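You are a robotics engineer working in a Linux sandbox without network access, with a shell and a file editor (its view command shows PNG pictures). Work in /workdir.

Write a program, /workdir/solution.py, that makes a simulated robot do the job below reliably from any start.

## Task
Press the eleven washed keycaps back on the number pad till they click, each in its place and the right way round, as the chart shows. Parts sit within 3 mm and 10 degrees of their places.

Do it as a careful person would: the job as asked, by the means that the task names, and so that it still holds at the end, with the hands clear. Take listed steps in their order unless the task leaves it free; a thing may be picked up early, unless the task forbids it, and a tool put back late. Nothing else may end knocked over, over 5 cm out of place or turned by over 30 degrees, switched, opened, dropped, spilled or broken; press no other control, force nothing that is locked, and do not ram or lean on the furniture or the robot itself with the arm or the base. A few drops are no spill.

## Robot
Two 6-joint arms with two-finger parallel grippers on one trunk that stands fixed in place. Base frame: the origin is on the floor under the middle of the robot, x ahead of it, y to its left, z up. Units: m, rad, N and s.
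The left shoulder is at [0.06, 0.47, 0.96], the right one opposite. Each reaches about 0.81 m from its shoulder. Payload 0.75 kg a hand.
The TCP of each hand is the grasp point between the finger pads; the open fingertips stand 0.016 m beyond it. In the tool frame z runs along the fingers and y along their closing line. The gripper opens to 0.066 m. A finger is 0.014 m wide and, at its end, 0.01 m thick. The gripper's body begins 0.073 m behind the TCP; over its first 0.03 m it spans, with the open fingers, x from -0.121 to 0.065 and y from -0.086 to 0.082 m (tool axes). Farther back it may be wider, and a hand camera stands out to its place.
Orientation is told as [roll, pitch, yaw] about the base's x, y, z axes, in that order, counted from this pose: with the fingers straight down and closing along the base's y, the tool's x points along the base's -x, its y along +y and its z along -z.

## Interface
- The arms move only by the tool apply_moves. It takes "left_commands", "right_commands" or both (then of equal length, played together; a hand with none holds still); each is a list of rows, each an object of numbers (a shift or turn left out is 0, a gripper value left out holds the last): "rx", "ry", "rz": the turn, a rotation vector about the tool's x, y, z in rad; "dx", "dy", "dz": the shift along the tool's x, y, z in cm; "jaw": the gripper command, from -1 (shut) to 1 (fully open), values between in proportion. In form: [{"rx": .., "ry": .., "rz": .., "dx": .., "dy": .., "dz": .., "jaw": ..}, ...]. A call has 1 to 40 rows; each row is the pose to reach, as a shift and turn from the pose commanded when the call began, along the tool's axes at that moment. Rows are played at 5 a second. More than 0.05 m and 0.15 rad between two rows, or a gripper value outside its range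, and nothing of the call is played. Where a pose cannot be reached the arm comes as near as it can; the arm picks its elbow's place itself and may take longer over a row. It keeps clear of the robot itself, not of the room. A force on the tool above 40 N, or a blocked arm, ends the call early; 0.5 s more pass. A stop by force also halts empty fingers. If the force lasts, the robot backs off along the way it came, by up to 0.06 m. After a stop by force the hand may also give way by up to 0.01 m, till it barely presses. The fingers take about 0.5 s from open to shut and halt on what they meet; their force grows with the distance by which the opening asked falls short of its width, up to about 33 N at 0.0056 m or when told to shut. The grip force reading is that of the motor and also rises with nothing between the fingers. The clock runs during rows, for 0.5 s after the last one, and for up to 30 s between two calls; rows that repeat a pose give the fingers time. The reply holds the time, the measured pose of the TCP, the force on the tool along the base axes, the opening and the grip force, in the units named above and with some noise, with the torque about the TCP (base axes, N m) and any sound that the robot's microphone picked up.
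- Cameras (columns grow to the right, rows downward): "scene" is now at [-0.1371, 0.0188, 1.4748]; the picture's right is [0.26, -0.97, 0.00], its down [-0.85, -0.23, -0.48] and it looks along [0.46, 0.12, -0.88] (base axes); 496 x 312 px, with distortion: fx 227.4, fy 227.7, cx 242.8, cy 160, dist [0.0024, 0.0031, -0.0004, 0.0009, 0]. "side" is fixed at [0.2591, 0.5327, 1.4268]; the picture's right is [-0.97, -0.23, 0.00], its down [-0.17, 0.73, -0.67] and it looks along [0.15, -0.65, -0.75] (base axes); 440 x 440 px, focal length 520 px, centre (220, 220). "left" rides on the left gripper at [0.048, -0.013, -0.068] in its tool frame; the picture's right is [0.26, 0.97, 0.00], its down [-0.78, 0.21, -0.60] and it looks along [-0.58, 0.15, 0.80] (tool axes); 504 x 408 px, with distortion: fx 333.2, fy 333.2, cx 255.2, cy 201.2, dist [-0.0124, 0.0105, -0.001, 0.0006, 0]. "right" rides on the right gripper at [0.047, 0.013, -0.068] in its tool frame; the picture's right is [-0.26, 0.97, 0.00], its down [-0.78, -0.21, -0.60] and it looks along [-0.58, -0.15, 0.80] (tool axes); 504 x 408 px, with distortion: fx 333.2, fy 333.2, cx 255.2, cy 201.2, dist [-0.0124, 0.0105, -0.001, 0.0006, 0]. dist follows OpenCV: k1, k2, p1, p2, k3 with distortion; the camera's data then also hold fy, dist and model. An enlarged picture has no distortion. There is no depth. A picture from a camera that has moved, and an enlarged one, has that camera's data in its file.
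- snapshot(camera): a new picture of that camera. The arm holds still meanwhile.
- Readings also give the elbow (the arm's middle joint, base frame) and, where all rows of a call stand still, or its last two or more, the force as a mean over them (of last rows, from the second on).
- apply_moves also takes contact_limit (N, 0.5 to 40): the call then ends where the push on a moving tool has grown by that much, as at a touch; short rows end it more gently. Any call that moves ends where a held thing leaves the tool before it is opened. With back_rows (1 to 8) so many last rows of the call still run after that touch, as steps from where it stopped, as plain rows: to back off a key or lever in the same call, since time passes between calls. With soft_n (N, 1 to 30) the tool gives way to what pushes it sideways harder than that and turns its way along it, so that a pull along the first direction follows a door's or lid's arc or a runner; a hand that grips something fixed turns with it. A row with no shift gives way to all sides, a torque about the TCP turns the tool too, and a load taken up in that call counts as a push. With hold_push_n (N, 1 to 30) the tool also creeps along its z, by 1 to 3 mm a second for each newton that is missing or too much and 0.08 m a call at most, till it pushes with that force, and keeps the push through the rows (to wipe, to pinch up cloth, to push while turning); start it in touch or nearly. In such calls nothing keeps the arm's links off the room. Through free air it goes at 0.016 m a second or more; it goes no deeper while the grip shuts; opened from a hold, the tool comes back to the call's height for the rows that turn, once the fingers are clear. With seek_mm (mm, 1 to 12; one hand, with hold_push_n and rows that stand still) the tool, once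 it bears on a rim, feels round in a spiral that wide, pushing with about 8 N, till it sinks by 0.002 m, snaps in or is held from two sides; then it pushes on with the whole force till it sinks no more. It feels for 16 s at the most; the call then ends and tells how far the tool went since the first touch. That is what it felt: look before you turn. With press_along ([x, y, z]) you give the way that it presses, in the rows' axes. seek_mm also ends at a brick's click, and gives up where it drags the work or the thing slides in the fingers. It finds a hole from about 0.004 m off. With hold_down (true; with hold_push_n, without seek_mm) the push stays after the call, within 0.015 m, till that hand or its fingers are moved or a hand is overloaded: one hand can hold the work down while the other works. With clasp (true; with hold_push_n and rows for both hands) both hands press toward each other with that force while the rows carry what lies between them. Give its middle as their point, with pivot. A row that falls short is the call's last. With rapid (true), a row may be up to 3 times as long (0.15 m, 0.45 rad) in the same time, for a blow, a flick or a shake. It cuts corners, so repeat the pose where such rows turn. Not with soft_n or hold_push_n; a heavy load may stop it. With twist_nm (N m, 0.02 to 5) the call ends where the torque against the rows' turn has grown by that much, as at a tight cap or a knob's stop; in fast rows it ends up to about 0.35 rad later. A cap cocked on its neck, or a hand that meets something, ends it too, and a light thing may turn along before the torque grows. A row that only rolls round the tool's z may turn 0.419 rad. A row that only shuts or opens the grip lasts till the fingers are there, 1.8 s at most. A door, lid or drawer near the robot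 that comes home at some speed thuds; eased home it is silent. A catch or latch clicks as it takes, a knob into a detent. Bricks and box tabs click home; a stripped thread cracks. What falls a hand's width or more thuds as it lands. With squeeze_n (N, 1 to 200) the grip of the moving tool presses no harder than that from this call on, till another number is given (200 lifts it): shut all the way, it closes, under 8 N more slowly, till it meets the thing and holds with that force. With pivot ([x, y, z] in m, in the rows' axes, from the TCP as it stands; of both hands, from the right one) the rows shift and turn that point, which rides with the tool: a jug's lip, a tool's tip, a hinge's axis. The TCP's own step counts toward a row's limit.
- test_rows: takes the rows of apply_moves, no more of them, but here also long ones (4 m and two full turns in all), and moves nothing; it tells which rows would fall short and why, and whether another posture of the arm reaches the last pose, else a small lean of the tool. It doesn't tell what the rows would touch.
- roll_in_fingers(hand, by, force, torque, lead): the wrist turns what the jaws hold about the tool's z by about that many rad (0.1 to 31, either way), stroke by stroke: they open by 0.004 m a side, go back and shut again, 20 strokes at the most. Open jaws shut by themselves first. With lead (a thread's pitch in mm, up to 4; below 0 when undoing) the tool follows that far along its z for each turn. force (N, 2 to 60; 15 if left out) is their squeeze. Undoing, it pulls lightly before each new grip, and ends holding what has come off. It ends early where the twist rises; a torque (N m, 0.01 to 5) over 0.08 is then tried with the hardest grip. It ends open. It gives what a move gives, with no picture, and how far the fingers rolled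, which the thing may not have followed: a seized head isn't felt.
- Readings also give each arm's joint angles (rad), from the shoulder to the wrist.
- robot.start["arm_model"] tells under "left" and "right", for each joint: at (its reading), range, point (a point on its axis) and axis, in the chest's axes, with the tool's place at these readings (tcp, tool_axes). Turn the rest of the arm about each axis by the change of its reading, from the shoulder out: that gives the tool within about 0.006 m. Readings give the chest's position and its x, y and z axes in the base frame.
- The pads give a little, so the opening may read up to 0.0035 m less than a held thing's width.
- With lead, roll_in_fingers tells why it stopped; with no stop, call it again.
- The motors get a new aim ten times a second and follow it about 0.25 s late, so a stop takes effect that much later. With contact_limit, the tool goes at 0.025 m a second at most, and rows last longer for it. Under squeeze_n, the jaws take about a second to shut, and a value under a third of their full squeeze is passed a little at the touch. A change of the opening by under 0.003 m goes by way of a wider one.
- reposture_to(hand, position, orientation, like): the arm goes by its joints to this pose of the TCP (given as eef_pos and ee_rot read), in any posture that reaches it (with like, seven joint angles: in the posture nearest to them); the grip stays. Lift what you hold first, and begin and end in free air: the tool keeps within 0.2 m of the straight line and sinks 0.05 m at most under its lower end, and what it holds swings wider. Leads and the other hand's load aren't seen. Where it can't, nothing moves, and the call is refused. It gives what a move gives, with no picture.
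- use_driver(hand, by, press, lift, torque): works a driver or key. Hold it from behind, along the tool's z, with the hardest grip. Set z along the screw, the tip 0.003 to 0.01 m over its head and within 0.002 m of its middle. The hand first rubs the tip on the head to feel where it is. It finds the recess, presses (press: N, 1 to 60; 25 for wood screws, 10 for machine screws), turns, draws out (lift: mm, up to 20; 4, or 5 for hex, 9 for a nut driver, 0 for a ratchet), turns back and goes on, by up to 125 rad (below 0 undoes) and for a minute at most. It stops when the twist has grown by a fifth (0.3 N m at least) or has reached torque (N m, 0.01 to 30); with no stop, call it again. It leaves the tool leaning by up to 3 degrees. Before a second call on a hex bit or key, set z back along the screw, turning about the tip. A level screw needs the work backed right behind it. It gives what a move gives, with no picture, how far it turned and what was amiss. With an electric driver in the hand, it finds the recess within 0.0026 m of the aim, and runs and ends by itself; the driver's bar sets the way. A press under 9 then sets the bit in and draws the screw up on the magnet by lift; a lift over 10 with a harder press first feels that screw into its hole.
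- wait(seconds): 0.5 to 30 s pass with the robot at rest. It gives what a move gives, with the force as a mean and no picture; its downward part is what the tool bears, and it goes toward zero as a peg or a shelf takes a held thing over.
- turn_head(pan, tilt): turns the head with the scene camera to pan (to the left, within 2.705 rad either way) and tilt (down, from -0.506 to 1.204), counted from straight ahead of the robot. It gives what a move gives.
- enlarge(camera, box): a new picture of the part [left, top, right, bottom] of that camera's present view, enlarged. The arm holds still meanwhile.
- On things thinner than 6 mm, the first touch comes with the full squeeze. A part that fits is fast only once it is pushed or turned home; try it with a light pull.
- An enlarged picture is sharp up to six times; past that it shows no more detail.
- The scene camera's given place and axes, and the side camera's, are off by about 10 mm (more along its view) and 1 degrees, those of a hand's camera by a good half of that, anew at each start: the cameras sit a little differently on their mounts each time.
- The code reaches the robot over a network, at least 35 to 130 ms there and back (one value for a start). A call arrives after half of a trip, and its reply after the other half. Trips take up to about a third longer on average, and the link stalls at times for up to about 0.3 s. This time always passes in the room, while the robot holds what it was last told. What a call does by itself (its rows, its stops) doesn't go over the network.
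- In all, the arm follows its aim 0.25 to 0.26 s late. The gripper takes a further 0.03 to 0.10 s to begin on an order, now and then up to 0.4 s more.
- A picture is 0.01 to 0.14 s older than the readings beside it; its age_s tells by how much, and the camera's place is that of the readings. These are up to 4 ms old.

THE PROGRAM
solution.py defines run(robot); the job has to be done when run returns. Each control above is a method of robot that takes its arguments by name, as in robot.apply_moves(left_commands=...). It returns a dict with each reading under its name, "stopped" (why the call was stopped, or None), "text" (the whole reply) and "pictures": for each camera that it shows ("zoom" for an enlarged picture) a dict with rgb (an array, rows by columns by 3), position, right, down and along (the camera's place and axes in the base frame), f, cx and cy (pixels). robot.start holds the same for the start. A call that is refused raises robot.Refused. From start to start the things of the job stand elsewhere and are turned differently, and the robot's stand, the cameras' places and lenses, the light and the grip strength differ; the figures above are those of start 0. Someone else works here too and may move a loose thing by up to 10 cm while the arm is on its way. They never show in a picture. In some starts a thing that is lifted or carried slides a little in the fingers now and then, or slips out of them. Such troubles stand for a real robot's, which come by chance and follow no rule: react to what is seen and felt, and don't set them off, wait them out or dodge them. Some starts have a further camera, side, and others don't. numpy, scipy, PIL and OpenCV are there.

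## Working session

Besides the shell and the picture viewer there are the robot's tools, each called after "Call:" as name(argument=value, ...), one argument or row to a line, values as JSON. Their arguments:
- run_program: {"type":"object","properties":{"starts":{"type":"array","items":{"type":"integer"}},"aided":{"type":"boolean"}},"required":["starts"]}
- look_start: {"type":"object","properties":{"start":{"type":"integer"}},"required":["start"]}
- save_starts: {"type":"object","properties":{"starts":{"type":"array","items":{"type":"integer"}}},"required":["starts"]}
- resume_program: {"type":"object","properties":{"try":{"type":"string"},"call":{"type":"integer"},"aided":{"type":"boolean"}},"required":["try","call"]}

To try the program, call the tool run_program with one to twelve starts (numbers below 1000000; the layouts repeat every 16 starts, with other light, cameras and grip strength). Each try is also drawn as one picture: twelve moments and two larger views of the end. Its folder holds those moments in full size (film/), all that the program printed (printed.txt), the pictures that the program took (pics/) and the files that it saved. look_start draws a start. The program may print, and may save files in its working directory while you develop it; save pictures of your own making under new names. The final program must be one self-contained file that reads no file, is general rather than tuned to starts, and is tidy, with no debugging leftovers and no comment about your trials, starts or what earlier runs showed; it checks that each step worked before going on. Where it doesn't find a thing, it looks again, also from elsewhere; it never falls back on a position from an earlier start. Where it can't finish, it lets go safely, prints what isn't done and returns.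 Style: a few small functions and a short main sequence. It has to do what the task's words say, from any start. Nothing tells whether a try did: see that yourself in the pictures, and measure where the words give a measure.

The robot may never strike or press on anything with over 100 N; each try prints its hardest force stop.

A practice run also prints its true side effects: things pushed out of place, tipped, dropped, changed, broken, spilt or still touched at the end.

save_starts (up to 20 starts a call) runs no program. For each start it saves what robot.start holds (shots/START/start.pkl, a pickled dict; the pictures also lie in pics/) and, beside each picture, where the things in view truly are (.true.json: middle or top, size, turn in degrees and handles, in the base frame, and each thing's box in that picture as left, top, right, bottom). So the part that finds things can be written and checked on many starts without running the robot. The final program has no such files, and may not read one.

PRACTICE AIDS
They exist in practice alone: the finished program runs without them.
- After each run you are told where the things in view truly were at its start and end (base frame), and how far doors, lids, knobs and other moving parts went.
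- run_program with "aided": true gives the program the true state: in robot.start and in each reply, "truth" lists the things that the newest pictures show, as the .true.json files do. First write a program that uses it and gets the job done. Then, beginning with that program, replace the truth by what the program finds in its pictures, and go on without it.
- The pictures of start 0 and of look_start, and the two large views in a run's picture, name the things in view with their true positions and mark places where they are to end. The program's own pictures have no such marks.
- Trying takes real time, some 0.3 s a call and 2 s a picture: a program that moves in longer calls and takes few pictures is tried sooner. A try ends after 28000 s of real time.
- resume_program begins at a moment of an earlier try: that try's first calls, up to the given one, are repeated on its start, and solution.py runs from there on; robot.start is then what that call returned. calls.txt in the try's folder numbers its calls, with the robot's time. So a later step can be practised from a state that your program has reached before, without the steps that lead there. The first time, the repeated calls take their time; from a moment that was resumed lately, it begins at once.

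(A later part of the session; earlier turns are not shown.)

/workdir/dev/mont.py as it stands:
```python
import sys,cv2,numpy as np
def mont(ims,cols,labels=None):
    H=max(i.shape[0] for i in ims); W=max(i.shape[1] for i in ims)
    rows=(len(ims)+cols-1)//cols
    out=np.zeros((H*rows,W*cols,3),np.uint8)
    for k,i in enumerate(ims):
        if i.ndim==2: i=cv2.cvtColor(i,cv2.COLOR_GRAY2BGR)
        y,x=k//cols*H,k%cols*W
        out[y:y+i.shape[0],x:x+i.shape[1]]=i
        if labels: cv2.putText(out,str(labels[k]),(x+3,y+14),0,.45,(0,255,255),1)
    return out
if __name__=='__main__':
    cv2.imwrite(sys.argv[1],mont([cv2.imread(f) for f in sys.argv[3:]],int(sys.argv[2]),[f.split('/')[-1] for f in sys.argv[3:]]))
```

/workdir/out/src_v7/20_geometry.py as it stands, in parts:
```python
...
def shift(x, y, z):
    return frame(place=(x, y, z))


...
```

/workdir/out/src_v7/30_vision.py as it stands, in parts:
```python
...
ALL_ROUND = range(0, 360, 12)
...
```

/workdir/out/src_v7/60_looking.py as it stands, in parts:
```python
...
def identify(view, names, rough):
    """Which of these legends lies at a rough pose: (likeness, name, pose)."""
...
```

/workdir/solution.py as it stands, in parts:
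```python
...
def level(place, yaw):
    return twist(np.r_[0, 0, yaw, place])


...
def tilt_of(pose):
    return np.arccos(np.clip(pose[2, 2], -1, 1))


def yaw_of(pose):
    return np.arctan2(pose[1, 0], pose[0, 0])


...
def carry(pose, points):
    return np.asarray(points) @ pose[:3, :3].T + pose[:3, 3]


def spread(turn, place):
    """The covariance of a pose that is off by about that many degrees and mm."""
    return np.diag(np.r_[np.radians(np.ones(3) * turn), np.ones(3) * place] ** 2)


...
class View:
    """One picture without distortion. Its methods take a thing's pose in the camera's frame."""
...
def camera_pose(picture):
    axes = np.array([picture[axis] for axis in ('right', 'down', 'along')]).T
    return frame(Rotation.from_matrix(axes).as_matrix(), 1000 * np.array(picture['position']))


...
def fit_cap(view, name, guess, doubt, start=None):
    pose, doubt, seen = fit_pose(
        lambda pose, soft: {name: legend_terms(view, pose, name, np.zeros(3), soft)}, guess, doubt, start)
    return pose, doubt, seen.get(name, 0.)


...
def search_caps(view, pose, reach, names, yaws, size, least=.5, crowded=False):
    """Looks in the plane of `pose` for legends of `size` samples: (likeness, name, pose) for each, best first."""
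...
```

View /workdir/out/m.png

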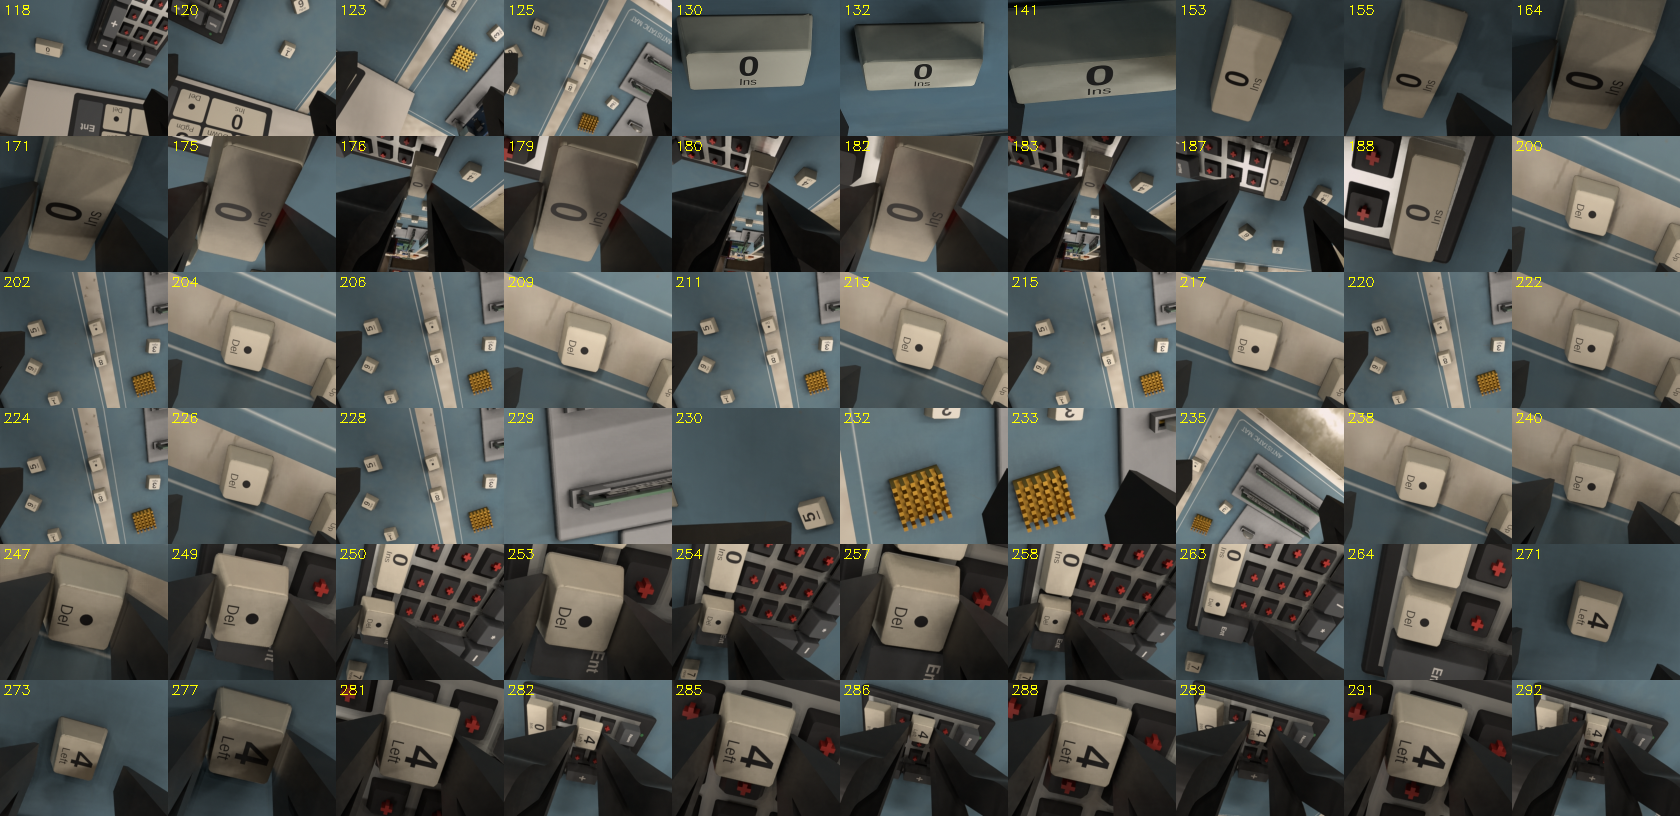

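```bash
cd /workdir; cat src/30_vision.py
```

```text
# ---------------------------------------------------------------- pictures

def blur(image, sigma):
    return cv2.GaussianBlur(image, (0, 0), sigma)


def disc(size):
    return cv2.getStructuringElement(cv2.MORPH_ELLIPSE, (int(size) | 1,) * 2)


def shrunk(image, count):
    return cv2.resize(image, (count, count), interpolation=cv2.INTER_AREA)


def dark_marks(patch, size):
    """How much darker each point is than its surroundings, for strokes under `size` samples wide."""
    ground = cv2.morphologyEx(patch, cv2.MORPH_CLOSE, disc(size))
    return (ground - patch) / (ground + 8)


def light_marks(patch, size):
    ground = cv2.morphologyEx(patch, cv2.MORPH_OPEN, disc(size))
    return (patch - ground) / (ground + 8)


def read_legends():
    sheet = cv2.imdecode(np.frombuffer(base64.b64decode(LEGEND_SHEET), np.uint8), 0)
    return {name: np.float32(tile[::-1] > 0) for name, tile in zip(SEATS, np.split(sheet, len(SEATS)))}


INK = read_legends()
MISMATCH = None, None, 0.
ALL_ROUND = range(0, 360, 12)


def legend(name, count):
    """A key's legend on count x count samples over 14 mm, with y growing with the row."""
    return shrunk(INK[name], count)


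def grid(middle, half, count):
    """count x count points that cover a level square."""
    steps = (np.arange(count) + .5) * 2 * half / count - half
    x, y = np.meshgrid(steps, steps)
    return np.dstack([x, y, 0 * x]) + middle


class View:
    """One picture without distortion. Its methods take a thing's pose in the camera's frame."""

    def __init__(self, picture):
        rgb = picture['rgb'].astype(np.float32)
        self.gray = rgb.mean(2)
        self.red = (rgb[..., 0] - rgb[..., 1:].mean(2)) / (rgb.sum(2) + 40)
        self.tone = np.log(rgb + 12)
        self.clear = np.ones_like(self.gray)
        self.focal, self.centre = picture['f'], np.array([picture['cx'], picture['cy']])

    def pixels(self, pose, points):
        points = carry(pose, points)
        return self.centre + self.focal * points[..., :2] / np.maximum(points[..., 2:], 1)

    def sample(self, image, pixels):
        pixels = pixels.astype(np.float32)
        return cv2.remap(image, pixels[..., 0], pixels[..., 1], cv2.INTER_LINEAR)

    def hide(self, pose, corners):
        """Marks what a convex body covers."""
        hull = cv2.convexHull(np.int32(self.pixels(pose, corners).clip(-3e4, 3e4)))
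        cv2.fillConvexPoly(self.clear, hull, 0)

    def flat(self, image, pose, points):
        """The image at a grid of points, and where these are in plain sight."""
        pixels = self.pixels(pose, points)
        return self.sample(image, pixels), self.sample(self.clear, pixels) > .99


def camera_pose(picture):
    axes = np.array([picture[axis] for axis in ('right', 'down', 'along')]).T
    return frame(Rotation.from_matrix(axes).as_matrix(), 1000 * np.array(picture['position']))


def slides(pose, points):
    """How far points seem to move within their level plane for each part of a small twist."""
    ray = points - inv(pose)[:3, 3]
    moves = np.concatenate([np.cross(np.eye(3), points[:, None]), np.eye(3) + 0 * points[:, None]], 1)
    return (moves[..., :2] - moves[..., 2:] * (ray[:, None, :2] / ray[:, None, 2:])).transpose(0, 2, 1)


def legend_terms(view, pose, name, middle, soft):
    """Compares a legend with the picture: (Jacobian, residual, likeness), or None if it is hidden."""
    count = 35 if soft > .45 else 70
    step = 14 / count
    points = grid(middle, 7, count)
    patch, clear = view.flat(view.gray, pose, grid(middle, 7, 140))
    patch, clear = shrunk(patch, 70), shrunk(np.float32(clear), count) > .99
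    patch = shrunk(light_marks(patch, 15) if name in FIXED else dark_marks(patch, 19), count)
    clear &= np.abs(points - middle).max(2) < 6.5
    pixel = norm(carry(pose, middle)) / view.focal
    ink = blur(legend(name, count), .7 * pixel / step + .1)
    if (ink * clear).sum() < .45 * ink.sum():
        return None
    weight = blur(np.float32(clear), soft / step) + 1e-6
    patch, ink = (blur(image * clear, soft / step) / weight for image in (patch, ink))
    slope = np.dstack(np.gradient(ink, step)[::-1])[clear]
    patch, ink, points = patch[clear], ink[clear], points[clear]
    shading = np.c_[np.ones(len(ink)), (points - middle)[:, :2]]
    jacobian = -np.einsum('ni,nij->nj', slope, slides(pose, points))
    columns = np.c_[patch, ink, jacobian]
    columns -= shading @ np.linalg.lstsq(shading, columns, rcond=None)[0]
    patch, ink, jacobian = columns[:, 0], columns[:, 1], columns[:, 2:]
    likeness = patch @ ink / (norm(patch) * norm(ink) + 1e-9)
    if likeness < .3:
        return MISMATCH
    residual = patch * (ink @ ink) / (patch @ ink) - ink
    trust = 1 / (1 + (residual / (3 * np.median(np.abs(residual)) + .15)) ** 2)
    gain = np.sqrt(trust) * step / (.08 + .25 * pixel + 1.5 * (1 - likeness))
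    return jacobian * gain[:, None], residual * gain, likeness


def stem_terms(view, pose, name, covered, soft):
    """Compares the middle of a bare red stem with the picture, as legend_terms does."""
    middle = SEATS[name] + STEM_MIDDLE
    ray = inv(pose)[:3, 3] - middle
    path = middle + np.outer(np.linspace(-1, 9, 11), ray / ray[2])
    for key in covered:
        if (np.abs(path - SEATS[key])[:, :2] < half_size(key) + 2.5 - .17 * np.arange(11)[:, None]).all(1).any():
            return None
    points = grid(middle, 8, 64)
    patch, clear = view.flat(view.red, pose, points)
    count, labels, stats, _ = cv2.connectedComponentsWithStats(np.uint8(blur(patch, 1) > .1))
    if not clear[20:44, 20:44].all():
        return None
    if count < 2:
        return MISMATCH
    blob = labels == 1 + stats[1:, 4].argmax()
    rim = cv2.dilate(np.uint8(blob), disc(5)) > 0
    if not 7 < blob.sum() / 16 < 20 + 25 * norm(ray[:2]) / ray[2] or not clear[rim].all():
        return None
    sigma = .12 + .25 * norm(ray) / view.focal + soft / 4
    offset = (points[blob].mean(0) - middle)[:2]
    return slides(pose, middle[None])[0] / sigma, offset / sigma, 1 - norm(offset) / (4 + 8 * soft)


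def fit_pose(marks, guess, doubt, start=None):
    """Refines a pose on the marks that marks(pose, soft) reports.

    Gives the pose, its covariance and the likeness of each mark that was in sight.
    """
    prior = inv(doubt)
    pose = guess if start is None else start
    for soft, least in zip((1., .8, .6, .5, .3, .2, .2, .2), (.3, .4, .5, .6, .6, .65, .7, .7)):
        terms = {name: term for name, term in marks(pose, soft).items() if term}
        good = [term for term in terms.values() if term[2] > least]
        known = prior + sum(jacobian.T @ jacobian for jacobian, _, _ in good)
        pull = sum(jacobian.T @ residual for jacobian, residual, _ in good)
        pose = pose @ twist(np.linalg.solve(known, pull - prior @ untwist(inv(guess) @ pose)))
    return pose, inv(known), {name: term[2] for name, term in terms.items()}


def fit_cap(view, name, guess, doubt, start=None):
    pose, doubt, seen = fit_pose(
        lambda pose, soft: {name: legend_terms(view, pose, name, np.zeros(3), soft)}, guess, doubt, start)
    return pose, doubt, seen.get(name, 0.)


def fit_pad(view, seated, guess, doubt, start=None):
    covered = FIXED + list(seated)
    return fit_pose(lambda pose, soft: {
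        name: legend_terms(view, pose, name, SEATS[name], soft) if name in covered
        else stem_terms(view, pose, name, covered, soft) for name in SEATS}, guess, doubt, start)


def peak(scores):
    row, column = np.unravel_index(scores.argmax(), scores.shape)
    return scores[row, column], row, column


def normalised(rows):
    rows = rows - rows.mean(-1, keepdims=True)
    return rows / np.sqrt((rows ** 2).sum(-1, keepdims=True) + .0004 * rows.shape[-1])


@cache
def template(name, yaw, size, margin):
    """A legend turned by `yaw` degrees, with a blank margin."""
    tile = np.pad(blur(legend(name, size), .6), margin)
    turn = cv2.getRotationMatrix2D(((len(tile) - 1) / 2,) * 2, -yaw, 1)
    return cv2.warpAffine(tile, turn, tile.shape)


def search_caps(view, pose, reach, names, yaws, size, least=.5, crowded=False):
    """Looks in the plane of `pose` for legends of `size` samples: (likeness, name, pose) for each, best first."""
    step, margin = 14 / size, 0 if crowded else size // 6
    side = size + 2 * margin
    inside = norm(grid(np.zeros(3), 7, side), axis=2) < (6.8 if crowded else 10)
    count = 2 * round(reach / step) + side
    points = grid(np.zeros(3), count * step / 2, count)
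    patch, clear = view.flat(blur(view.gray, .4 * step * view.focal / norm(pose[:3, 3])), pose, points)
    marks = dark_marks(patch, 4 / step) * cv2.erode(np.uint8(clear), disc(3))
    trials = list(product(names, yaws))
    bank = normalised(np.array([template(name, yaw, size, margin)[inside] for name, yaw in trials]))
    scores = (normalised(row[:, inside]) @ bank.T for row in sliding_window_view(marks, (side, side)))
    best, choice = map(np.array, zip(*((row.max(1), row.argmax(1)) for row in scores)))
    found = []
    while best.max() > least:
        score, row, column = peak(best)
        name, yaw = trials[choice[row, column]]
        place = points[row, column] + np.array([1, 1, 0]) * (side - 1) * step / 2
        found.append((score, name, pose @ level(place, np.radians(yaw))))
        cv2.circle(best, (int(column), int(row)), round(12 / step), 0, -1)
    return found


def search_pad(view, pose, reach, seated, yaws):
    """Looks for the pad's stems and legends around `pose`: (marks that agree, pose)."""
    count, rim = 2 * round(reach), 60
    points = grid(np.zeros(3), count / 2 + rim, count + 2 * rim)
    shrink = .4 * view.focal / norm(pose[:3, 3]) + .01
    red, clear = view.flat(blur(view.red, shrink), pose, points + STEM_MIDDLE)
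    stems = blur(np.clip((red - blur(red, 5)) / .08, 0, 1) * clear, 1.3)
    gray, clear = view.flat(blur(view.gray, shrink), pose, points)
    clear = cv2.erode(np.uint8(clear), disc(5))
    light = blur(np.clip(light_marks(gray, 5) / .5, 0, 1) * clear, 1.5) * .7
    dark = blur(np.clip(dark_marks(gray, 5) / .3, 0, 1) * clear, 2.)
    best = 0, pose
    for yaw in np.radians(yaws):
        total = np.zeros((count, count), np.float32)
        for name, seat in SEATS.items():
            x, y, _ = np.round(carry(level(np.zeros(3), yaw), seat)).astype(int) + rim
            total += (light if name in FIXED else dark if name in seated else stems)[y:y + count, x:x + count]
        score, row, column = peak(total)
        if score > best[0]:
            best = score, pose @ level(points[row + rim, column + rim], yaw)
    return best


def finger_outline(view, pose, width, edges=None):
    """Points on the outline of both fingertips, their outward normals and the edges they lie on."""
    corners = view.pixels(pose, np.vstack([finger_corners(width, side, 22) for side in (1, -1)]))
    if edges is None:
        hulls = [first + cv2.convexHull(np.float32(corners[first:first + 8]), returnPoints=False).ravel()
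                 for first in (0, 8)]
        edges = np.array([(a, b, part) for hull in hulls for a, b in zip(hull, np.roll(hull, -1))
                          if min(a % 8, b % 8) < 4 and a // 2 != b // 2 for part in np.linspace(.1, .9, 9)])
    first, last = corners[edges[:, 0].astype(int)], corners[edges[:, 1].astype(int)]
    along = (last - first) / norm(last - first, axis=1)[:, None]
    return first + edges[:, 2:] * (last - first), along[:, ::-1] * (1, -1), edges


def fit_fingers(views, guess):
    """The hand's pose in its camera's frame, from (view, opening) pairs that show the dark fingers."""
    def contrast(pose, reach):
        total = 0
        for view, width in views:
            points, normals, _ = finger_outline(view, pose, width)
            outer, inner = view.sample(view.gray, np.stack([points + reach * normals, points - reach * normals]))
            total += np.clip((outer - inner) / (outer + inner + 20), -.25, .25).mean()
        return total / len(views)

    pose = guess
    for step, span in ((3, 5), (1, 2)):
        steps = step * (np.indices((2 * span + 1,) * 3).reshape(3, -1).T - span)
        pose = max((pose @ shift(*offset) for offset in steps), key=lambda trial: contrast(trial, 3 * step))
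    prior = inv(spread(.4, 10))
    for reach in (6, 4, 3, 2, 2):
        known, pull = prior.copy(), -prior @ untwist(inv(guess) @ pose)
        for view, width in views:
            points, normals, edges = finger_outline(view, pose, width)
            offsets = np.arange(-reach, reach + .1, .25)
            strip = points[:, None] + normals[:, None] * offsets[:, None]
            rise = np.gradient(view.sample(blur(view.gray, .7), strip), axis=1)
            top = np.maximum(rise - .6 * rise.max(1, keepdims=True), 0) + 1e-9
            residual = top @ offsets / top.sum(1)
            weight = np.clip(rise.max(1) - 1, 0, 1) / (1 + (4 * residual / reach) ** 2) / .6 ** 2
            nudged = [finger_outline(view, pose @ twist(nudge), width, edges)[0] for nudge in 1e-4 * np.eye(6)]
            jacobian = ((nudged - points) * normals).sum(2).T / 1e-4
            known += jacobian.T @ (jacobian * weight[:, None])
            pull += jacobian.T @ (residual * weight)
        pose = pose @ twist(np.linalg.solve(known, pull))
    return pose, contrast(pose, 2)
```

```bash
cd /workdir; cat runs/033_start214/pics/200_zoom.json; cat dev/replay.py | head -50; cat dev/hooks.py | head -70
```

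```text
{"position": [0.4078, 0.336, 0.8715], "right": [0.8977, 0.4368, -0.0577], "down": [0.3739, -0.6858, 0.6244], "along": [0.2332, -0.5821, -0.7789], "f": 968.8, "cx": 251.3, "cy": 536.5, "age_s": 0.044}import pickle,sys
class Refused(Exception): pass
class Done(BaseException): pass
class Fake:
    Refused=Refused
    def __init__(s,run,check=False):
        s.start,s.log=pickle.load(open(f'runs/{run}/log.pkl','rb')); s.i=0
    def __getattr__(s,name):
        def call(**k):
            if s.i>=len(s.log): raise Done
            n,kk,r=s.log[s.i]; s.i+=1
            if n!=name: print('DIVERGED at',s.i,n,name); raise Done
            return r
        return call
# ---- development only
import pickle,time,traceback
np.set_printoptions(precision=2,suppress=True,linewidth=220)
NAMES=dict(zip('0123456789.','zero one two three four five six seven eight nine point'.split()),pad='number')
BEGUN=time.time(); WALL=[2700]
class TimeUp(Exception): pass
class Spy:
    def __init__(s,robot):
        s.robot=robot; s.start=robot.start; s.Refused=robot.Refused; s.log=[]; s.truth={}; s.note(robot.start)
    def note(s,r):
        for t in r.get('truth') or []: s.truth[t['name'].split()[0]]=t
    def __getattr__(s,name):
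        def call(**k):
            if time.time()-BEGUN>WALL[0] and type(s.robot).__name__!='Fake': raise TimeUp
            r=getattr(s.robot,name)(**k); s.note(r); s.log.append((name,k,r)); return r
        return call
    def true(s,name):
        t=s.truth[NAMES[name]]; T=level(np.array(t['centre'])*[1e3,1e3,0]+[0,0,t['foot_top_z'][1]*1e3],np.radians(t['yaw']))
        return T@shift(-9.5,-3,0) if name=='pad' else T
    def save(s):
        pickle.dump((s.start,s.log),open('log.pkl','wb'))
job=run
def run(robot):
    spy=Spy(robot)
    try: main(spy)
    except TimeUp: print('wall clock guard')
    except Exception: traceback.print_exc(); print(traceback.format_exc())
    finally: spy.save(); print('calls',len(spy.log),'pictures',sum(n=='enlarge' for n,_,_ in spy.log),'cpu',round(time.process_time()))
```

```bash
cd /workdir; cat > dev/y1.py <<'E'
import json,sys,cv2,numpy as np
sys.path.insert(0,'.')
from solution import *
np.set_printoptions(precision=3,suppress=True,linewidth=200)
def load(run,n):
    p=json.load(open(f'runs/{run}/pics/{n:03d}_zoom.json')); p['rgb']=cv2.imread(f'runs/{run}/pics/{n:03d}_zoom.png')[...,::-1]
    return p
if __name__=='__main__':
  for n in (200,204,209,213,217,222,226,238,240):
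    p=load('033_start214',n); v=View(p); C=camera_pose(p)
    ray=np.array([(252-p['cx'])/p['f'],(204-p['cy'])/p['f'],1]); 
    best=None
    for d in np.arange(90,190,6):
        pt=carry(C,ray/norm(ray)*d)
        g=inv(C)@level(pt,np.radians(-83))
        f=search_caps(v,g,16,['.'],range(-20,21,5),30)
        if f and (best is None or f[0][0]>best[0][0][0]): best=(f,d,g)
    f,d,g=best
    pose,_,lk=fit_cap(v,'.',f[0][2],spread(4,8),f[0][2])
    print(n,d,[(round(a,3),(inv(g)@c)[:2,3]) for a,b,c in f],'fit',round(lk,3),'tilt',round(tilt_of(C@pose),3),(C@pose)[:3,3],np.degrees(yaw_of(C@pose)))
E
python3 dev/y1.py
```

```text
200 168 [(np.float32(0.732), array([ 5.6  , -0.467]))] fit 0.742 tilt 0.003 [424.09  276.119 716.345] -92.64484617353823
204 162 [(np.float32(0.752), array([ 5.133, -0.933]))] fit 0.772 tilt 0.004 [423.396 278.077 722.523] -92.36305178620692
209 162 [(np.float32(0.742), array([ 5.6  , -0.467]))] fit 0.762 tilt 0.004 [423.452 278.111 720.167] -92.49430879076135
213 162 [(np.float32(0.747), array([ 4.2  , -1.867]))] fit 0.779 tilt 0.004 [423.046 278.378 722.783] -92.34857861519056
217 162 [(np.float32(0.752), array([ 5.133, -1.4  ])), (np.float32(0.501), array([15.867,  6.067]))] fit 0.769 tilt 0.004 [423.426 277.827 721.787] -92.42416838092943
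222 162 [(np.float32(0.755), array([ 4.667, -1.4  ]))] fit 0.774 tilt 0.004 [423.438 277.927 722.478] -92.35348839419342
226 162 [(np.float32(0.754), array([ 4.667, -1.867])), (np.float32(0.504), array([15.4,  5.6]))] fit 0.773 tilt 0.004 [423.475 278.073 722.4  ] -92.34982787137571
238 156 [(np.float32(0.743), array([ 5.133, -1.4  ]))] fit 0.815 tilt 0.007 [423.108 280.263 727.957] -87.19551006570244
240 126 [(np.float32(0.737), array([ 5.6  , -0.933]))] fit 0.793 tilt 0.006 [424.577 282.752 733.412] -92.2247401090028
```

```bash
cd /workdir; python3 dev/mont.py out/m2.png 3 runs/033_start214/pics/{200,226,238}_zoom.png
```

```text
(no output)
```

View /workdir/out/m2.png

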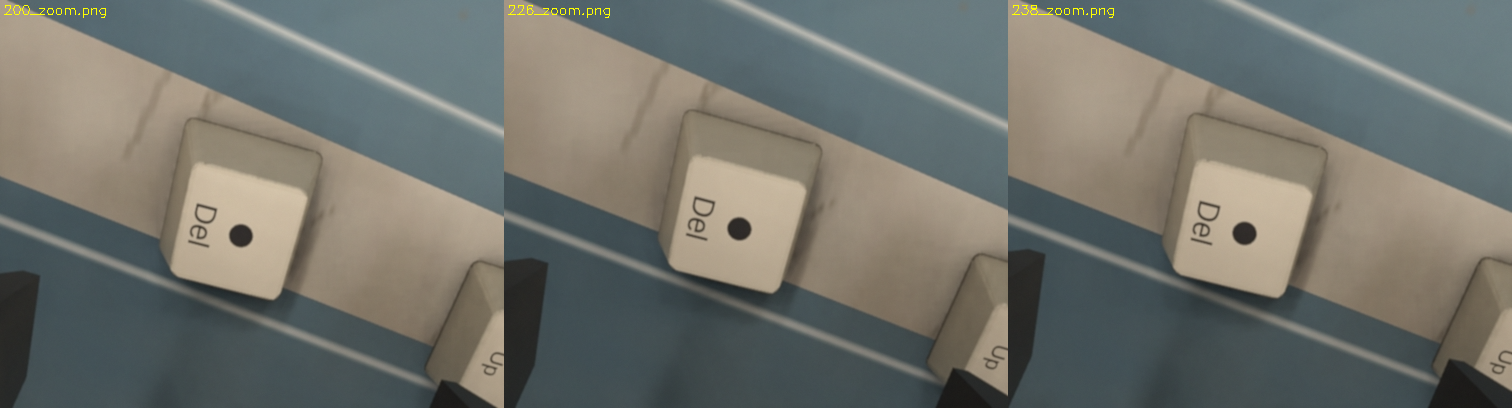

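```bash
cd /workdir; cat > dev/y2.py <<'E'
from y1 import *
for n in (200,204,226,238,240):
    p=load('033_start214',n); v=View(p); C=camera_pose(p)
    ray=C[:3,:3]@np.array([(240-p['cx'])/p['f'],(225-p['cy'])/p['f'],1]); 
    for z in (745,748,751.5,755,758):
        pt=C[:3,3]+ray*(z-C[2,3])/ray[2]
        g=inv(C)@level(pt,np.radians(-83))
        f=search_caps(v,g,16,['.'],range(-20,21,5),30)
        out=[]
        for a,b,c in f[:2]:
            pose,_,lk=fit_cap(v,'.',c,spread(4,8),c)
            out.append((round(float(a),3),(inv(g)@c)[:2,3].round(1).tolist(),round(np.degrees(yaw_of(inv(g)@c))),'fit',round(float(lk),3),round(float(tilt_of(C@pose)),2),(C@pose)[:3,3].round(1).tolist(),round(np.degrees(yaw_of(C@pose)))))
        print(n,z,out)
E
cd dev; sed -i "s#sys.path.insert(0,'.')#sys.path.insert(0,'/workdir'); import os; os.chdir('/workdir')#" y1.py; python3 y2.py
```

```text
200 745 [(0.515, [1.4, 0.0], 5, 'fit', 0.993, 0.02, [420.1, 291.6, 756.3], -78)]
200 748 [(0.508, [1.4, 0.0], 5, 'fit', 0.994, 0.02, [420.1, 291.6, 756.5], -78)]
200 751.5 []
200 755 []
200 758 []
204 745 [(0.521, [1.4, -0.5], 5, 'fit', 0.994, 0.02, [420.2, 291.6, 756.4], -78)]
204 748 [(0.506, [1.4, -0.5], 5, 'fit', 0.994, 0.02, [420.2, 291.6, 756.6], -78)]
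204 751.5 []
204 755 []
204 758 []
226 745 [(0.52, [0.5, -0.9], 5, 'fit', 0.994, 0.02, [420.3, 291.6, 756.2], -78)]
226 748 [(0.507, [0.9, -0.9], 5, 'fit', 0.994, 0.02, [420.3, 291.6, 756.4], -78)]
226 751.5 [(0.5, [0.9, -0.9], 5, 'fit', 0.994, 0.02, [420.3, 291.7, 756.6], -78)]
226 755 []
226 758 []
238 745 [(0.516, [1.4, -0.9], 5, 'fit', 0.994, 0.02, [420.2, 291.7, 756.2], -78)]
238 748 [(0.508, [1.4, -0.5], 5, 'fit', 0.994, 0.02, [420.2, 291.8, 756.4], -78)]
238 751.5 [(0.505, [1.4, -0.5], 5, 'fit', 0.994, 0.02, [420.2, 291.9, 756.6], -78)]
238 755 [(0.503, [1.4, -0.5], 5, 'fit', 0.994, 0.02, [420.2, 291.9, 756.7], -78)]
238 758 []
240 745 [(0.603, [1.9, -0.5], 5, 'fit', 0.994, 0.02, [421.6, 293.8, 756.5], -78)]
240 748 [(0.588, [1.4, -0.5], 5, 'fit', 0.994, 0.02, [421.6, 293.8, 756.6], -78)]
240 751.5 [(0.581, [1.4, -0.0], 5, 'fit', 0.994, 0.02, [421.6, 293.9, 756.7], -78)]
240 755 [(0.579, [1.4, -0.0], 5, 'fit', 0.994, 0.02, [421.5, 293.9, 756.8], -78)]
240 758 [(0.563, [1.4, -0.0], 5, 'fit', 0.994, 0.02, [421.5, 294.0, 756.9], -78)]
```

```bash
cd /workdir/dev; grep -n "crowded\|search_caps" ../src/*.py | cut -c1-190; cat > y3.py <<'E'
from y1 import *
for n in (200,226,238,240):
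    p=load('033_start214',n); v=View(p); C=camera_pose(p)
    ray=C[:3,:3]@np.array([(240-p['cx'])/p['f'],(225-p['cy'])/p['f'],1]); 
    for z in (756.5,):
        pt=C[:3,3]+ray*(z-C[2,3])/ray[2]
        g=inv(C)@level(pt,np.radians(-80))
        for cr in (False,True):
          f=search_caps(v,g,16,['.'],range(-20,21,5),30,.3,cr)
          print(n,cr,[(round(float(a),2),(inv(g)@c)[:2,3].round(1).tolist(),round(float(fit_cap(v,'.',c,spread(4,8),c)[2]),3)) for a,b,c in f[:4]])
for n in (125,202,206,211,224,228,235):
    p=load('033_start214',n); v=View(p); C=camera_pose(p)
    ray=C[:3,:3]@np.array([(252-p['cx'])/p['f'],(204-p['cy'])/p['f'],1]); 
    pt=C[:3,3]+ray*(756.5-C[2,3])/ray[2]
    for cr in (False,True):
        f=search_caps(v,inv(C)@shift(*pt),105,list('123456789.'),ALL_ROUND,20,.5,cr)
        out=[]
        for a,b,c in f[:12]:
            lk,nm,pose=identify(v,list('123456789.'),c)
            out.append('%s%.2f>%s%.2f'%(b,a,nm,lk))
        print(n,cr,len(f),' '.join(out))
E
python3 y3.py
```

```text
../src/30_vision.py:192:def search_caps(view, pose, reach, names, yaws, size, least=.5, crowded=False):
../src/30_vision.py:194:    step, margin = 14 / size, 0 if crowded else size // 6
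../src/30_vision.py:196:    inside = norm(grid(np.zeros(3), 7, side), axis=2) < (6.8 if crowded else 10)
../src/35_shapes.py:119:             for score, _, pose in search_caps(view, plane, 1.3 * reach, [name], ALL_ROUND, 20, .6, True)[:2]]
../src/60_looking.py:56:    found = search_caps(view, world.expect(arm, name)[0], 16, [name], range(-20, 21, 5), 30)
../src/60_looking.py:68:        for _, _, pose in search_caps(view, plane, reach, [name], range(-24, 25, 8), 30)[:1]:
../src/60_looking.py:87:    trials = sorted((trial for name in names for trial in search_caps(view, rough, 1.5, [name], ALL_ROUND, 28)[:1]),
../src/60_looking.py:98:    for _, _, rough in search_caps(view, inv(arm.camera) @ shift(*point), 105, names, ALL_ROUND, 20, .66)[:8]:
200 False [(0.49, [1.4, -0.0], 0.994)]
200 True [(0.96, [1.4, -0.0], 0.994), (0.35, [-6.5, -9.3], 0.304), (0.3, [-14.0, 8.4], 0.0), (0.3, [9.3, 12.1], 0.0)]
226 False [(0.48, [0.5, -0.9], 0.994)]
226 True [(0.94, [0.5, -0.9], 0.994), (0.34, [-7.5, -10.3], 0.3), (0.31, [-14.5, 7.9], 0.0), (0.3, [8.4, 14.9], 0.0)]
238 False [(0.5, [1.4, -0.5], 0.994)]
238 True [(0.94, [1.4, -0.5], 0.994), (0.41, [8.9, 15.4], 0.0), (0.37, [6.1, -15.9], 0.0), (0.33, [-7.0, -10.3], 0.303)]
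240 False [(0.56, [1.4, -0.0], 0.994)]
240 True [(0.93, [1.4, -0.0], 0.994), (0.39, [8.4, 12.1], 0.0), (0.33, [2.8, -14.0], 0.446), (0.3, [-10.7, -5.6], 0.0)]
125 False 28 10.83>10.95 50.83>50.98 30.82>30.96 80.82>80.95 .0.67>.0.99 10.66>10.77 10.66>10.76 10.64>10.72 10.64>10.75 10.63>10.78 10.63>10.76 60.63>80.70
125 True 49 80.93>80.99 50.92>50.98 .0.88>.0.99 10.85>10.95 30.84>30.96 10.71>10.76 10.71>10.78 10.70>10.75 10.69>10.82 10.69>10.78 30.68>30.77 10.68>10.74
202 False 13 90.89>90.99 10.87>10.99 30.86>30.99 50.77>50.98 80.73>80.93 .0.73>.0.99 .0.71>.0.73 10.62>10.77 40.62>10.72 10.62>10.74 .0.53>.0.87 40.53>40.66
202 True 32 80.94>80.99 90.93>90.99 .0.92>.0.99 30.91>30.99 10.91>10.99 50.87>50.98 .0.76>.0.73 .0.72>0.00 70.71>10.77 10.68>10.74 10.68>40.70 .0.66>.0.87
206 False 13 30.87>30.99 90.86>90.99 10.84>10.99 50.77>50.98 80.72>80.93 .0.70>.0.99 .0.66>.0.68 10.66>10.79 70.62>10.76 10.60>10.71 40.54>0.00 .0.53>.0.88
206 True 33 .0.94>.0.99 80.93>81.00 30.92>30.99 60.90>60.94 10.88>10.99 50.87>50.98 10.72>10.79 70.71>10.76 .0.71>.0.68 .0.69>0.00 10.68>10.73 .0.67>.0.88
211 False 12 30.89>30.99 90.86>90.99 10.83>10.99 50.76>50.98 80.73>80.93 .0.71>.0.99 .0.69>.0.72 10.67>10.80 10.60>10.74 10.59>10.73 40.56>0.00 40.55>10.72
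211 True 32 .0.93>.0.99 30.93>30.99 80.93>80.99 90.90>90.99 10.87>10.99 50.86>50.98 .0.74>.0.72 10.73>10.80 10.69>10.70 70.68>10.73 10.68>0.00 10.66>10.73
224 False 14 30.88>30.99 10.85>10.99 90.85>90.99 50.79>50.98 80.74>80.93 .0.67>.0.72 .0.65>.0.99 10.59>10.70 70.59>10.76 60.56>40.54 40.56>40.65 .0.54>.0.88
224 True 32 30.92>30.99 50.91>50.98 80.90>80.99 .0.90>.0.99 90.89>90.99 10.88>10.99 .0.72>.0.72 .0.71>0.00 .0.70>0.00 10.70>40.64 70.68>10.76 10.68>0.00
228 False 13 30.88>30.99 90.88>90.99 10.86>10.99 50.79>50.98 80.74>80.93 .0.69>.0.99 10.62>10.73 .0.61>.0.73 40.58>10.72 70.57>10.76 .0.57>.0.88 40.54>10.73
228 True 32 .0.94>.0.99 30.93>30.99 90.92>90.99 50.92>50.98 80.91>81.00 10.89>10.99 .0.71>0.00 10.69>0.00 10.69>10.72 10.68>10.79 .0.68>.0.88 .0.68>.0.73
235 False 35 .0.85>.0.85 30.84>30.98 10.69>10.78 10.65>10.76 .0.65>.0.78 10.64>10.73 10.63>10.73 10.62>10.77 .0.61>.0.69 10.61>10.73 10.61>10.73 .0.60>.0.72
235 True 58 .0.90>.0.85 30.88>30.98 .0.73>.0.78 10.71>10.75 10.71>10.78 70.70>0.00 10.69>10.75 10.68>0.00 70.68>70.64 10.67>10.75 10.67>10.76 10.67>10.71
```

```bash
cd /workdir; cat src/55_moving.py src/70_planning.py
```

```text
# ---------------------------------------------------------------- getting about

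BODY = np.array(list(product(np.linspace(-124, 62, 8), np.linspace(-86, 86, 7), (-89, -119))))


def clash(world, pose, width, margin=0., ignore=()):
    """A cost for how badly the hand is in the way of things at this pose."""
    points = carry(pose, np.vstack([BODY, finger_points(width)]))
    deep = margin - world.heights(points, ignore).min()
    low = world.bench + 40 - points[:len(BODY), 2].min()
    return (6 + min(deep, 20) if deep > 0 else 0) + .3 * world.trespass(points) + .1 * max(low, 0)


def travel(world, arm, goal, height=50, width=None):
    """Goes up, across and down to `goal`, as low as is clear of everything."""
    routes = []
    for lift in (0, 15, 35, 60, 100, 150):
        ends = [arm.posture(at_height(pose, world.bench + height + lift)) for pose in (arm.pose, goal)]
        if any(angles is None for angles in ends):
            continue
        poses = [arm.tips(angles) for angles in arm.line(*ends, 20)]
        cost = max(clash(world, pose, max(arm.width, width or 0), 7) for pose in poses)
        routes.append((cost + lift / 200, ends))
        if cost < .1:
            break
    if not routes:
        raise Setback('out of reach')
    postures = [arm.angles] + min(routes, key=lambda route: route[0])[1] + [arm.reach(goal)]
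    arm.follow([angles for last, angles in zip(postures, postures[1:]) if np.abs(angles - last).max() > .002],
               width=width)


def parking(arm):
    return hand((280, arm.outward * 420, 1000), 0)


def park(world, arm):
    if norm((arm.pose - parking(arm))[:3, 3]) > 40:
        travel(world, arm, parking(arm))


def make_room(world, arm):
    for other in world.arms:
        if other is not arm:
            park(world, other)


def bearing(arm, point):
    return np.arctan2(*(point - arm.points[0])[1::-1])


def view_from(world, arm, point, distance, turn=0., leans=(.15, -.1, -.3, -.5)):
    """Takes the hand's camera to about that distance from a point; tells whether it could."""
    for farther, part, lean in product((1, 1.3, 1.7), (1, .5, 0), leans):
        back = distance * farther
        pose = hand(point, bearing(arm, point) + turn * part, lean) @ shift(.34 * back - 45, 0, 84 - .94 * back)
        angles = arm.posture(pose)
        if angles is not None and angles[2] > .55 and clash(world, pose, OPEN, 25) < 1:
            make_room(world, arm)
            travel(world, arm, pose, width=None if arm.holding else OPEN)
            return True
    return False


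def nearest_arm(world, point):
    """The arm that is busy with a cap, else the one that is best placed for this point."""
    return min(world.arms, key=lambda arm: (
        not arm.holding, norm(point - arm.points[1]) + .15 * norm(point - arm.pose[:3, 3])))


def draw_back(world, arm):
    """Lifts a hand that has met with a setback, and takes note if its cap is gone."""
    stopped = arm.stopped
    if arm.holding and (arm.width < EMPTY or 'left the tool' in str(stopped)):
        world.lose(arm.holding, arm.pose)
        arm.holding = None
    for height in (50, 30):
        angles = arm.posture(at_height(arm.pose, world.bench + height))
        if angles is not None and (stopped or arm.pose[2, 3] < world.bench + height - 10):
            arm.follow([angles])
            break
    if stopped or np.abs(arm.command - arm.angles).max() > .08:
        arm.reset(arm.angles)


# ---------------------------------------------------------------- planning

DEPTH, SQUEEZE = 8., 2.
# Leaning fingertips give way backward as they press, by this much times the sine of the lean.
DRIFT = 3.
LEANS = {0: 0, -16: .8, -23: 1.1, -30: 1.6, -40: 3.5, 16: 1.2, 23: 1.8}
RELAY, ROLLS = 4., (0, .17, -.17, .33, -.33)
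Option = namedtuple('Option', 'cost arm hold gap', defaults=[9])


def hold_at(depth, yaw, lean):
    """The hand's pose on a cap, with the lowest part of the fingertips over the cap's middle."""
    return hand((0, 0, -depth), yaw, lean) @ shift(TIP * np.sign(lean), 0, 0)


def span(name, hold):
    """How wide the cap is between the fingers."""
    return np.ptp(cap_corners(name) @ hold[:3, 1])


def options(world, skews=(0,)):
    return [Option(cost + .15 * abs(skew), arm, hold_at(DEPTH, np.radians(yaw + skew), np.radians(lean)))
            for arm, yaw, skew, (lean, cost) in product(world.arms, (0, 90, 180, 270), skews, LEANS.items())]


def strain(world, name, option, pose):
    """A cost for having a cap at `pose` in this hold."""
    pose = pose @ option.hold
    angles = option.arm.posture(pose)
    if angles is None:
        return np.inf
    tight = np.array([angles[1] - 1.08, .6 - angles[2], .5 - angles[4], abs(angles[5]) - 2.7, abs(angles[3]) - 1.2])
    failed = np.sum([(abs(failure[:3, 1] @ pose[:3, 1]) > .93, norm((failure - pose)[:3, :3]) < .4)
                     for failure in world.failures if norm((failure - pose)[:3, 3]) < 15])
    return (10 * tight.clip(0).sum() + 2 * max(0, 1 - angles[2]) + 3 * failed
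            + clash(world, pose, span(name, option.hold) + option.gap, ignore=[name]))


def ranked(world, name, candidates, pose):
    """The options that can have the cap at `pose`, with that cost added, best first."""
    costed = [option._replace(cost=option.cost + strain(world, name, option, pose)) for option in candidates]
    return sorted((option for option in costed if option.cost < np.inf), key=lambda option: option.cost)


def release_height(world, name, hold):
    """How near to its seat the hand can take a cap before the fingers meet the keys around it."""
    tips = carry(world.seat(name) @ hold, finger_points(span(name, hold) + 3, (0, 5)))
    return max(6.5, .8 - world.heights(tips).min())


def placings(world, name):
    """The holds in which a cap can be brought to its seat, best first."""
    long_drop = 3.5 if name == '0' else .5
    drops = [option._replace(cost=option.cost + long_drop * (release_height(world, name, option.hold) > 8))
             for option in options(world)]
    return ranked(world, name, drops, world.seat(name) @ shift(0, 0, DEPTH + 1))


def plan(world, name):
    """How to take up a cap, and whether that hold will do for its seat as well."""
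    placing, here = placings(world, name), world.pose(name)
    routes = [(option.cost, option, True) for option in ranked(world, name, placing, here)[:1]]
    if placing and not (routes and routes[0][0] < placing[0].cost + RELAY):
        routes += [(option.cost + placing[0].cost + RELAY, option, False)
                   for option in ranked(world, name, options(world, (0, -18, 18, -36, 36)), here)[:1]]
    if not routes:
        raise Setback('out of reach')
    return min(routes, key=lambda route: route[0])[1:]


def toppling(name, pose):
    """A cost for the turns that a cap will still need if it is let go so: it falls on the face under its middle."""
    up = pose[2, :3] / (*half_size(name), CAP_HEIGHT / 2)
    tilt = np.degrees(np.arctan2(np.abs(up[:2]).max(), up[2]))
    return np.interp(tilt, (0, 35, 48, 128, 142, 180), (0, 6, 14, 16, 23, 24))


def firmness(name, hold):
    """By how many mm a cap can slide out of a hold before the fingers come to a steep face or an edge."""
    x, y, z = carry(inv(hold), filling(name)).T
    slides = np.arange(9)
    between = (np.abs(x) < TIP - 1) & (z < -slides[:, None])
    widths = np.where(between, y, -99).max(1) - np.where(between, y, 99).min(1)
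    return (np.clip(1 - (widths[0] - widths - .4 * slides) / 2, .3, 1) * (widths > 4))[1:].sum()


def pinch(world, name, turn):
    """How a hand that is turned so best closes on a cap that lies askew, as an option without an arm."""
    cap = world.askew[name]
    body = carry(cap, cap_corners(name)) @ turn
    steps = np.array([[(aside, 0, depth) for depth in np.arange(5, -12, -.75)] for aside in (0, -3, 3, -6, 6)])
    places = ((body.min(0) + body.max(0)) / 2 + steps) @ turn.T
    trials = []
    for gap, cost in ((9, 0), (5, 1.5)):
        fingers = np.vstack([finger_points(np.ptp(body[:, 1]) + part * gap, (0, 6)) for part in (0, 1)])
        tips = places[:, :, None] + fingers @ turn.T
        room = np.minimum(world.heights(tips.reshape(-1, 3), [name]).reshape(tips.shape[:3]),
                          tips[..., 2] - world.bench - 2).min(2)
        for row, clear in zip(places, room > .3):
            hold = inv(cap) @ frame(turn, row[clear.argmax() if clear.any() else -1])
            off_middle = abs(carry(inv(hold), CAP_MIDDLE)[0])
            trials.append(Option(cost + off_middle / 6 + 60 / (firmness(name, hold) + 1), None, hold, gap))
    return min(trials, key=lambda trial: trial.cost)


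def pinches(world, name):
    """The holds in which a cap that lies askew can be taken up and turned toward upright, best first."""
    cap, found = world.askew[name], []
    lines = [axis for axis in cap[:3, :3].T if abs(axis[2]) < .85]
    lines += list(world.pose('pad')[:3, :2].T) * on_pad(world, cap[:3, 3], 15)
    for line, side, roll, (lean, cost) in product(lines, (1, -1), ROLLS, LEANS.items()):
        turn = (hand((0, 0, 0), np.arctan2(-side * line[0], side * line[1]))[:3, :3]
                @ rotation((roll, 0, 0)) @ rotation((0, np.radians(lean), 0)))
        option = pinch(world, name, turn)
        skew = np.arccos(np.abs(option.hold[:3, 1]).max().clip(0, 1))
        rest = min(toppling(name, hand((0, 0, 0), 0, np.radians(other)) @ inv(option.hold)) for other in LEANS)
        cost = option.cost + cost / 2 + 3 * abs(roll) + 6 * skew + rest / 2
        found += [option._replace(cost=cost, arm=arm) for arm in world.arms]
    return ranked(world, name, found, cap)


def free_spots(world):
    """Places on the bench, among those of the caps, where there is room to put one down."""
    hull = cv2.convexHull(np.float32(world.places))
    pad = carry(world.pose('pad'), PAD_MIDDLE)[:2]
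    ring = np.array(list(product(np.linspace(-28, 28, 5), np.linspace(-28, 28, 5), [world.bench])))
    spots = [pad + step for step in product(np.arange(-180, 181, 30.), repeat=2)]
    return [spot for spot in spots if cv2.pointPolygonTest(hull, tuple(spot), False) >= 0
            and world.heights(ring + (*spot, 0)).min() >= 0]


def standing(world, arm, spot, yaw, lean):
    """The pose of the held cap just over a spot of the bench, for a hand that stands so."""
    tips = hand((0, 0, 0), yaw, lean)
    cap = tips @ arm.held
    points = np.vstack([carry(cap, cap_corners(arm.holding)), carry(tips, finger_points(arm.width, [0]))])
    return shift(*spot - cap[:2, 3], world.bench + 1 - points[:, 2].min()) @ cap


def resting_place(world, arm):
    """Where best to stand the held cap, so that it can be taken up again for its seat."""
    name, held = arm.holding, Option(0, arm, inv(arm.held))
    placing, seat = placings(world, name)[:8], world.seat(name)[:2, 3]
    leans = {np.radians(lean): cost / 2 + toppling(name, hand((0, 0, 0), 0, np.radians(lean)) @ arm.held)
             for lean, cost in LEANS.items()}
    trials = sorted(((cost + (norm(spot - arm.pose[:2, 3]) + norm(spot - seat)) / 100, spot, lean)
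                     for spot in free_spots(world) for lean, cost in leans.items()), key=lambda trial: trial[0])
    best = np.inf, None
    for (cost, spot, lean), yaw in product(trials, np.radians(np.arange(0, 360, 30))):
        if cost + placing[0].cost + .5 > best[0]:
            break
        there = standing(world, arm, spot, yaw, lean)
        cost += strain(world, name, held, there)
        if cost + placing[0].cost < best[0]:
            onward = ranked(world, name, placing, level((*spot, world.bench + CAP_HEIGHT), yaw_of(there)))
            best = min(best, (cost + (onward[0].cost if onward else 30), there), key=lambda trial: trial[0])
    if best[1] is None:
        raise Setback('there is no room to put the cap down')
    return best[1]
```

```bash
cd /workdir; cat > dev/y4.py <<'E'
import glob,json,cv2,sys,os
sys.path.insert(0,'/workdir/dev')
from mont import mont
ims=[];lab=[]
for run in sys.argv[1:]:
    calls=[l.split() for l in open(f'runs/{run}/calls.txt')]
    kind={int(c[0]):c[3] for c in calls if c[0].isdigit()}
    F=lambda n: json.load(open(f'runs/{run}/pics/{n:03d}_zoom.json'))['f'] if os.path.exists(f'runs/{run}/pics/{n:03d}_zoom.json') else 0
    for n in sorted(kind):
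        if kind[n]=='enlarge' and kind.get(n-1)=='enlarge' and kind.get(n-2)!='enlarge' and F(n)>1.3*F(n-1)>0 and F(n-1)<900:
            k=0
            while kind.get(n+1+k) not in ('enlarge',None): k+=1
            if k<5:
                ims.append(cv2.resize(cv2.imread(f'runs/{run}/pics/{n:03d}_zoom.png'),(252,204),interpolation=cv2.INTER_AREA)); lab.append(f'{run[-3:]} #{n} {k}')
cv2.imwrite('out/m.png',mont(ims,6,lab)); print(len(ims))
E
python3 dev/y4.py 032_start213 033_start214 033_start216 033_start222 032_start208
```

```text
8
```

View /workdir/out/m.png

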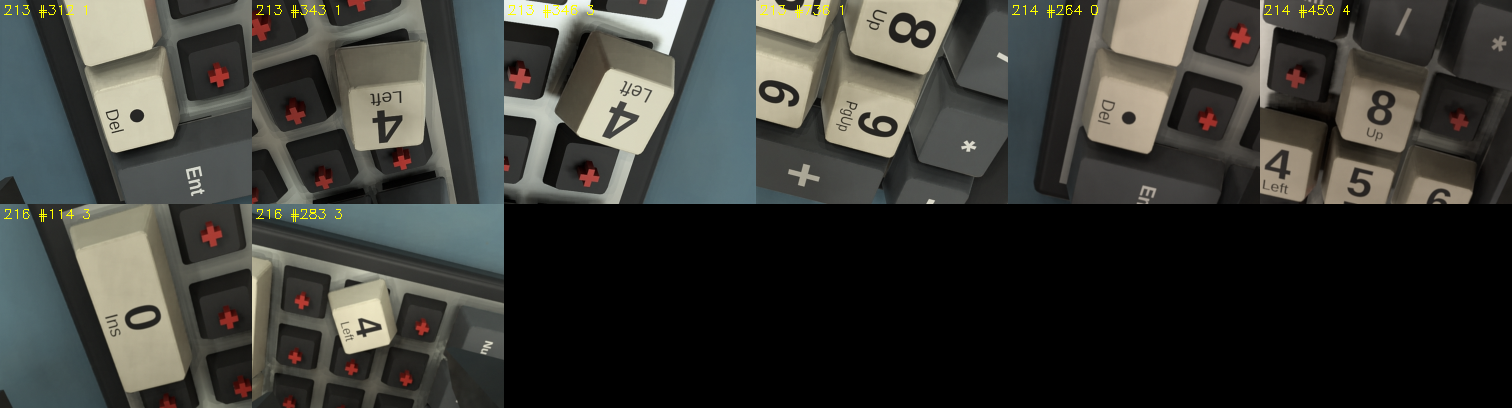

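```bash
cd /workdir; cat > dev/y5.py <<'E'
import glob,json,cv2,sys,os
sys.path.insert(0,'/workdir/dev')
from mont import mont
ims=[];lab=[]
for a in sys.argv[1:]:
    run,lo,hi=a.split(':')
    for f in sorted(glob.glob(f'runs/{run}/pics/*_zoom.png')):
        n=int(os.path.basename(f).split('_')[0])
        if int(lo)<=n<=int(hi):
            ims.append(cv2.resize(cv2.imread(f),(252,204),interpolation=cv2.INTER_AREA)); lab.append(f'{run[-3:]} #{n}')
cv2.imwrite('out/m.png',mont(ims,7,lab)); print(len(ims))
E
python3 dev/y5.py 032_start213:322:346 033_start216:150:200
```

```text
31
```

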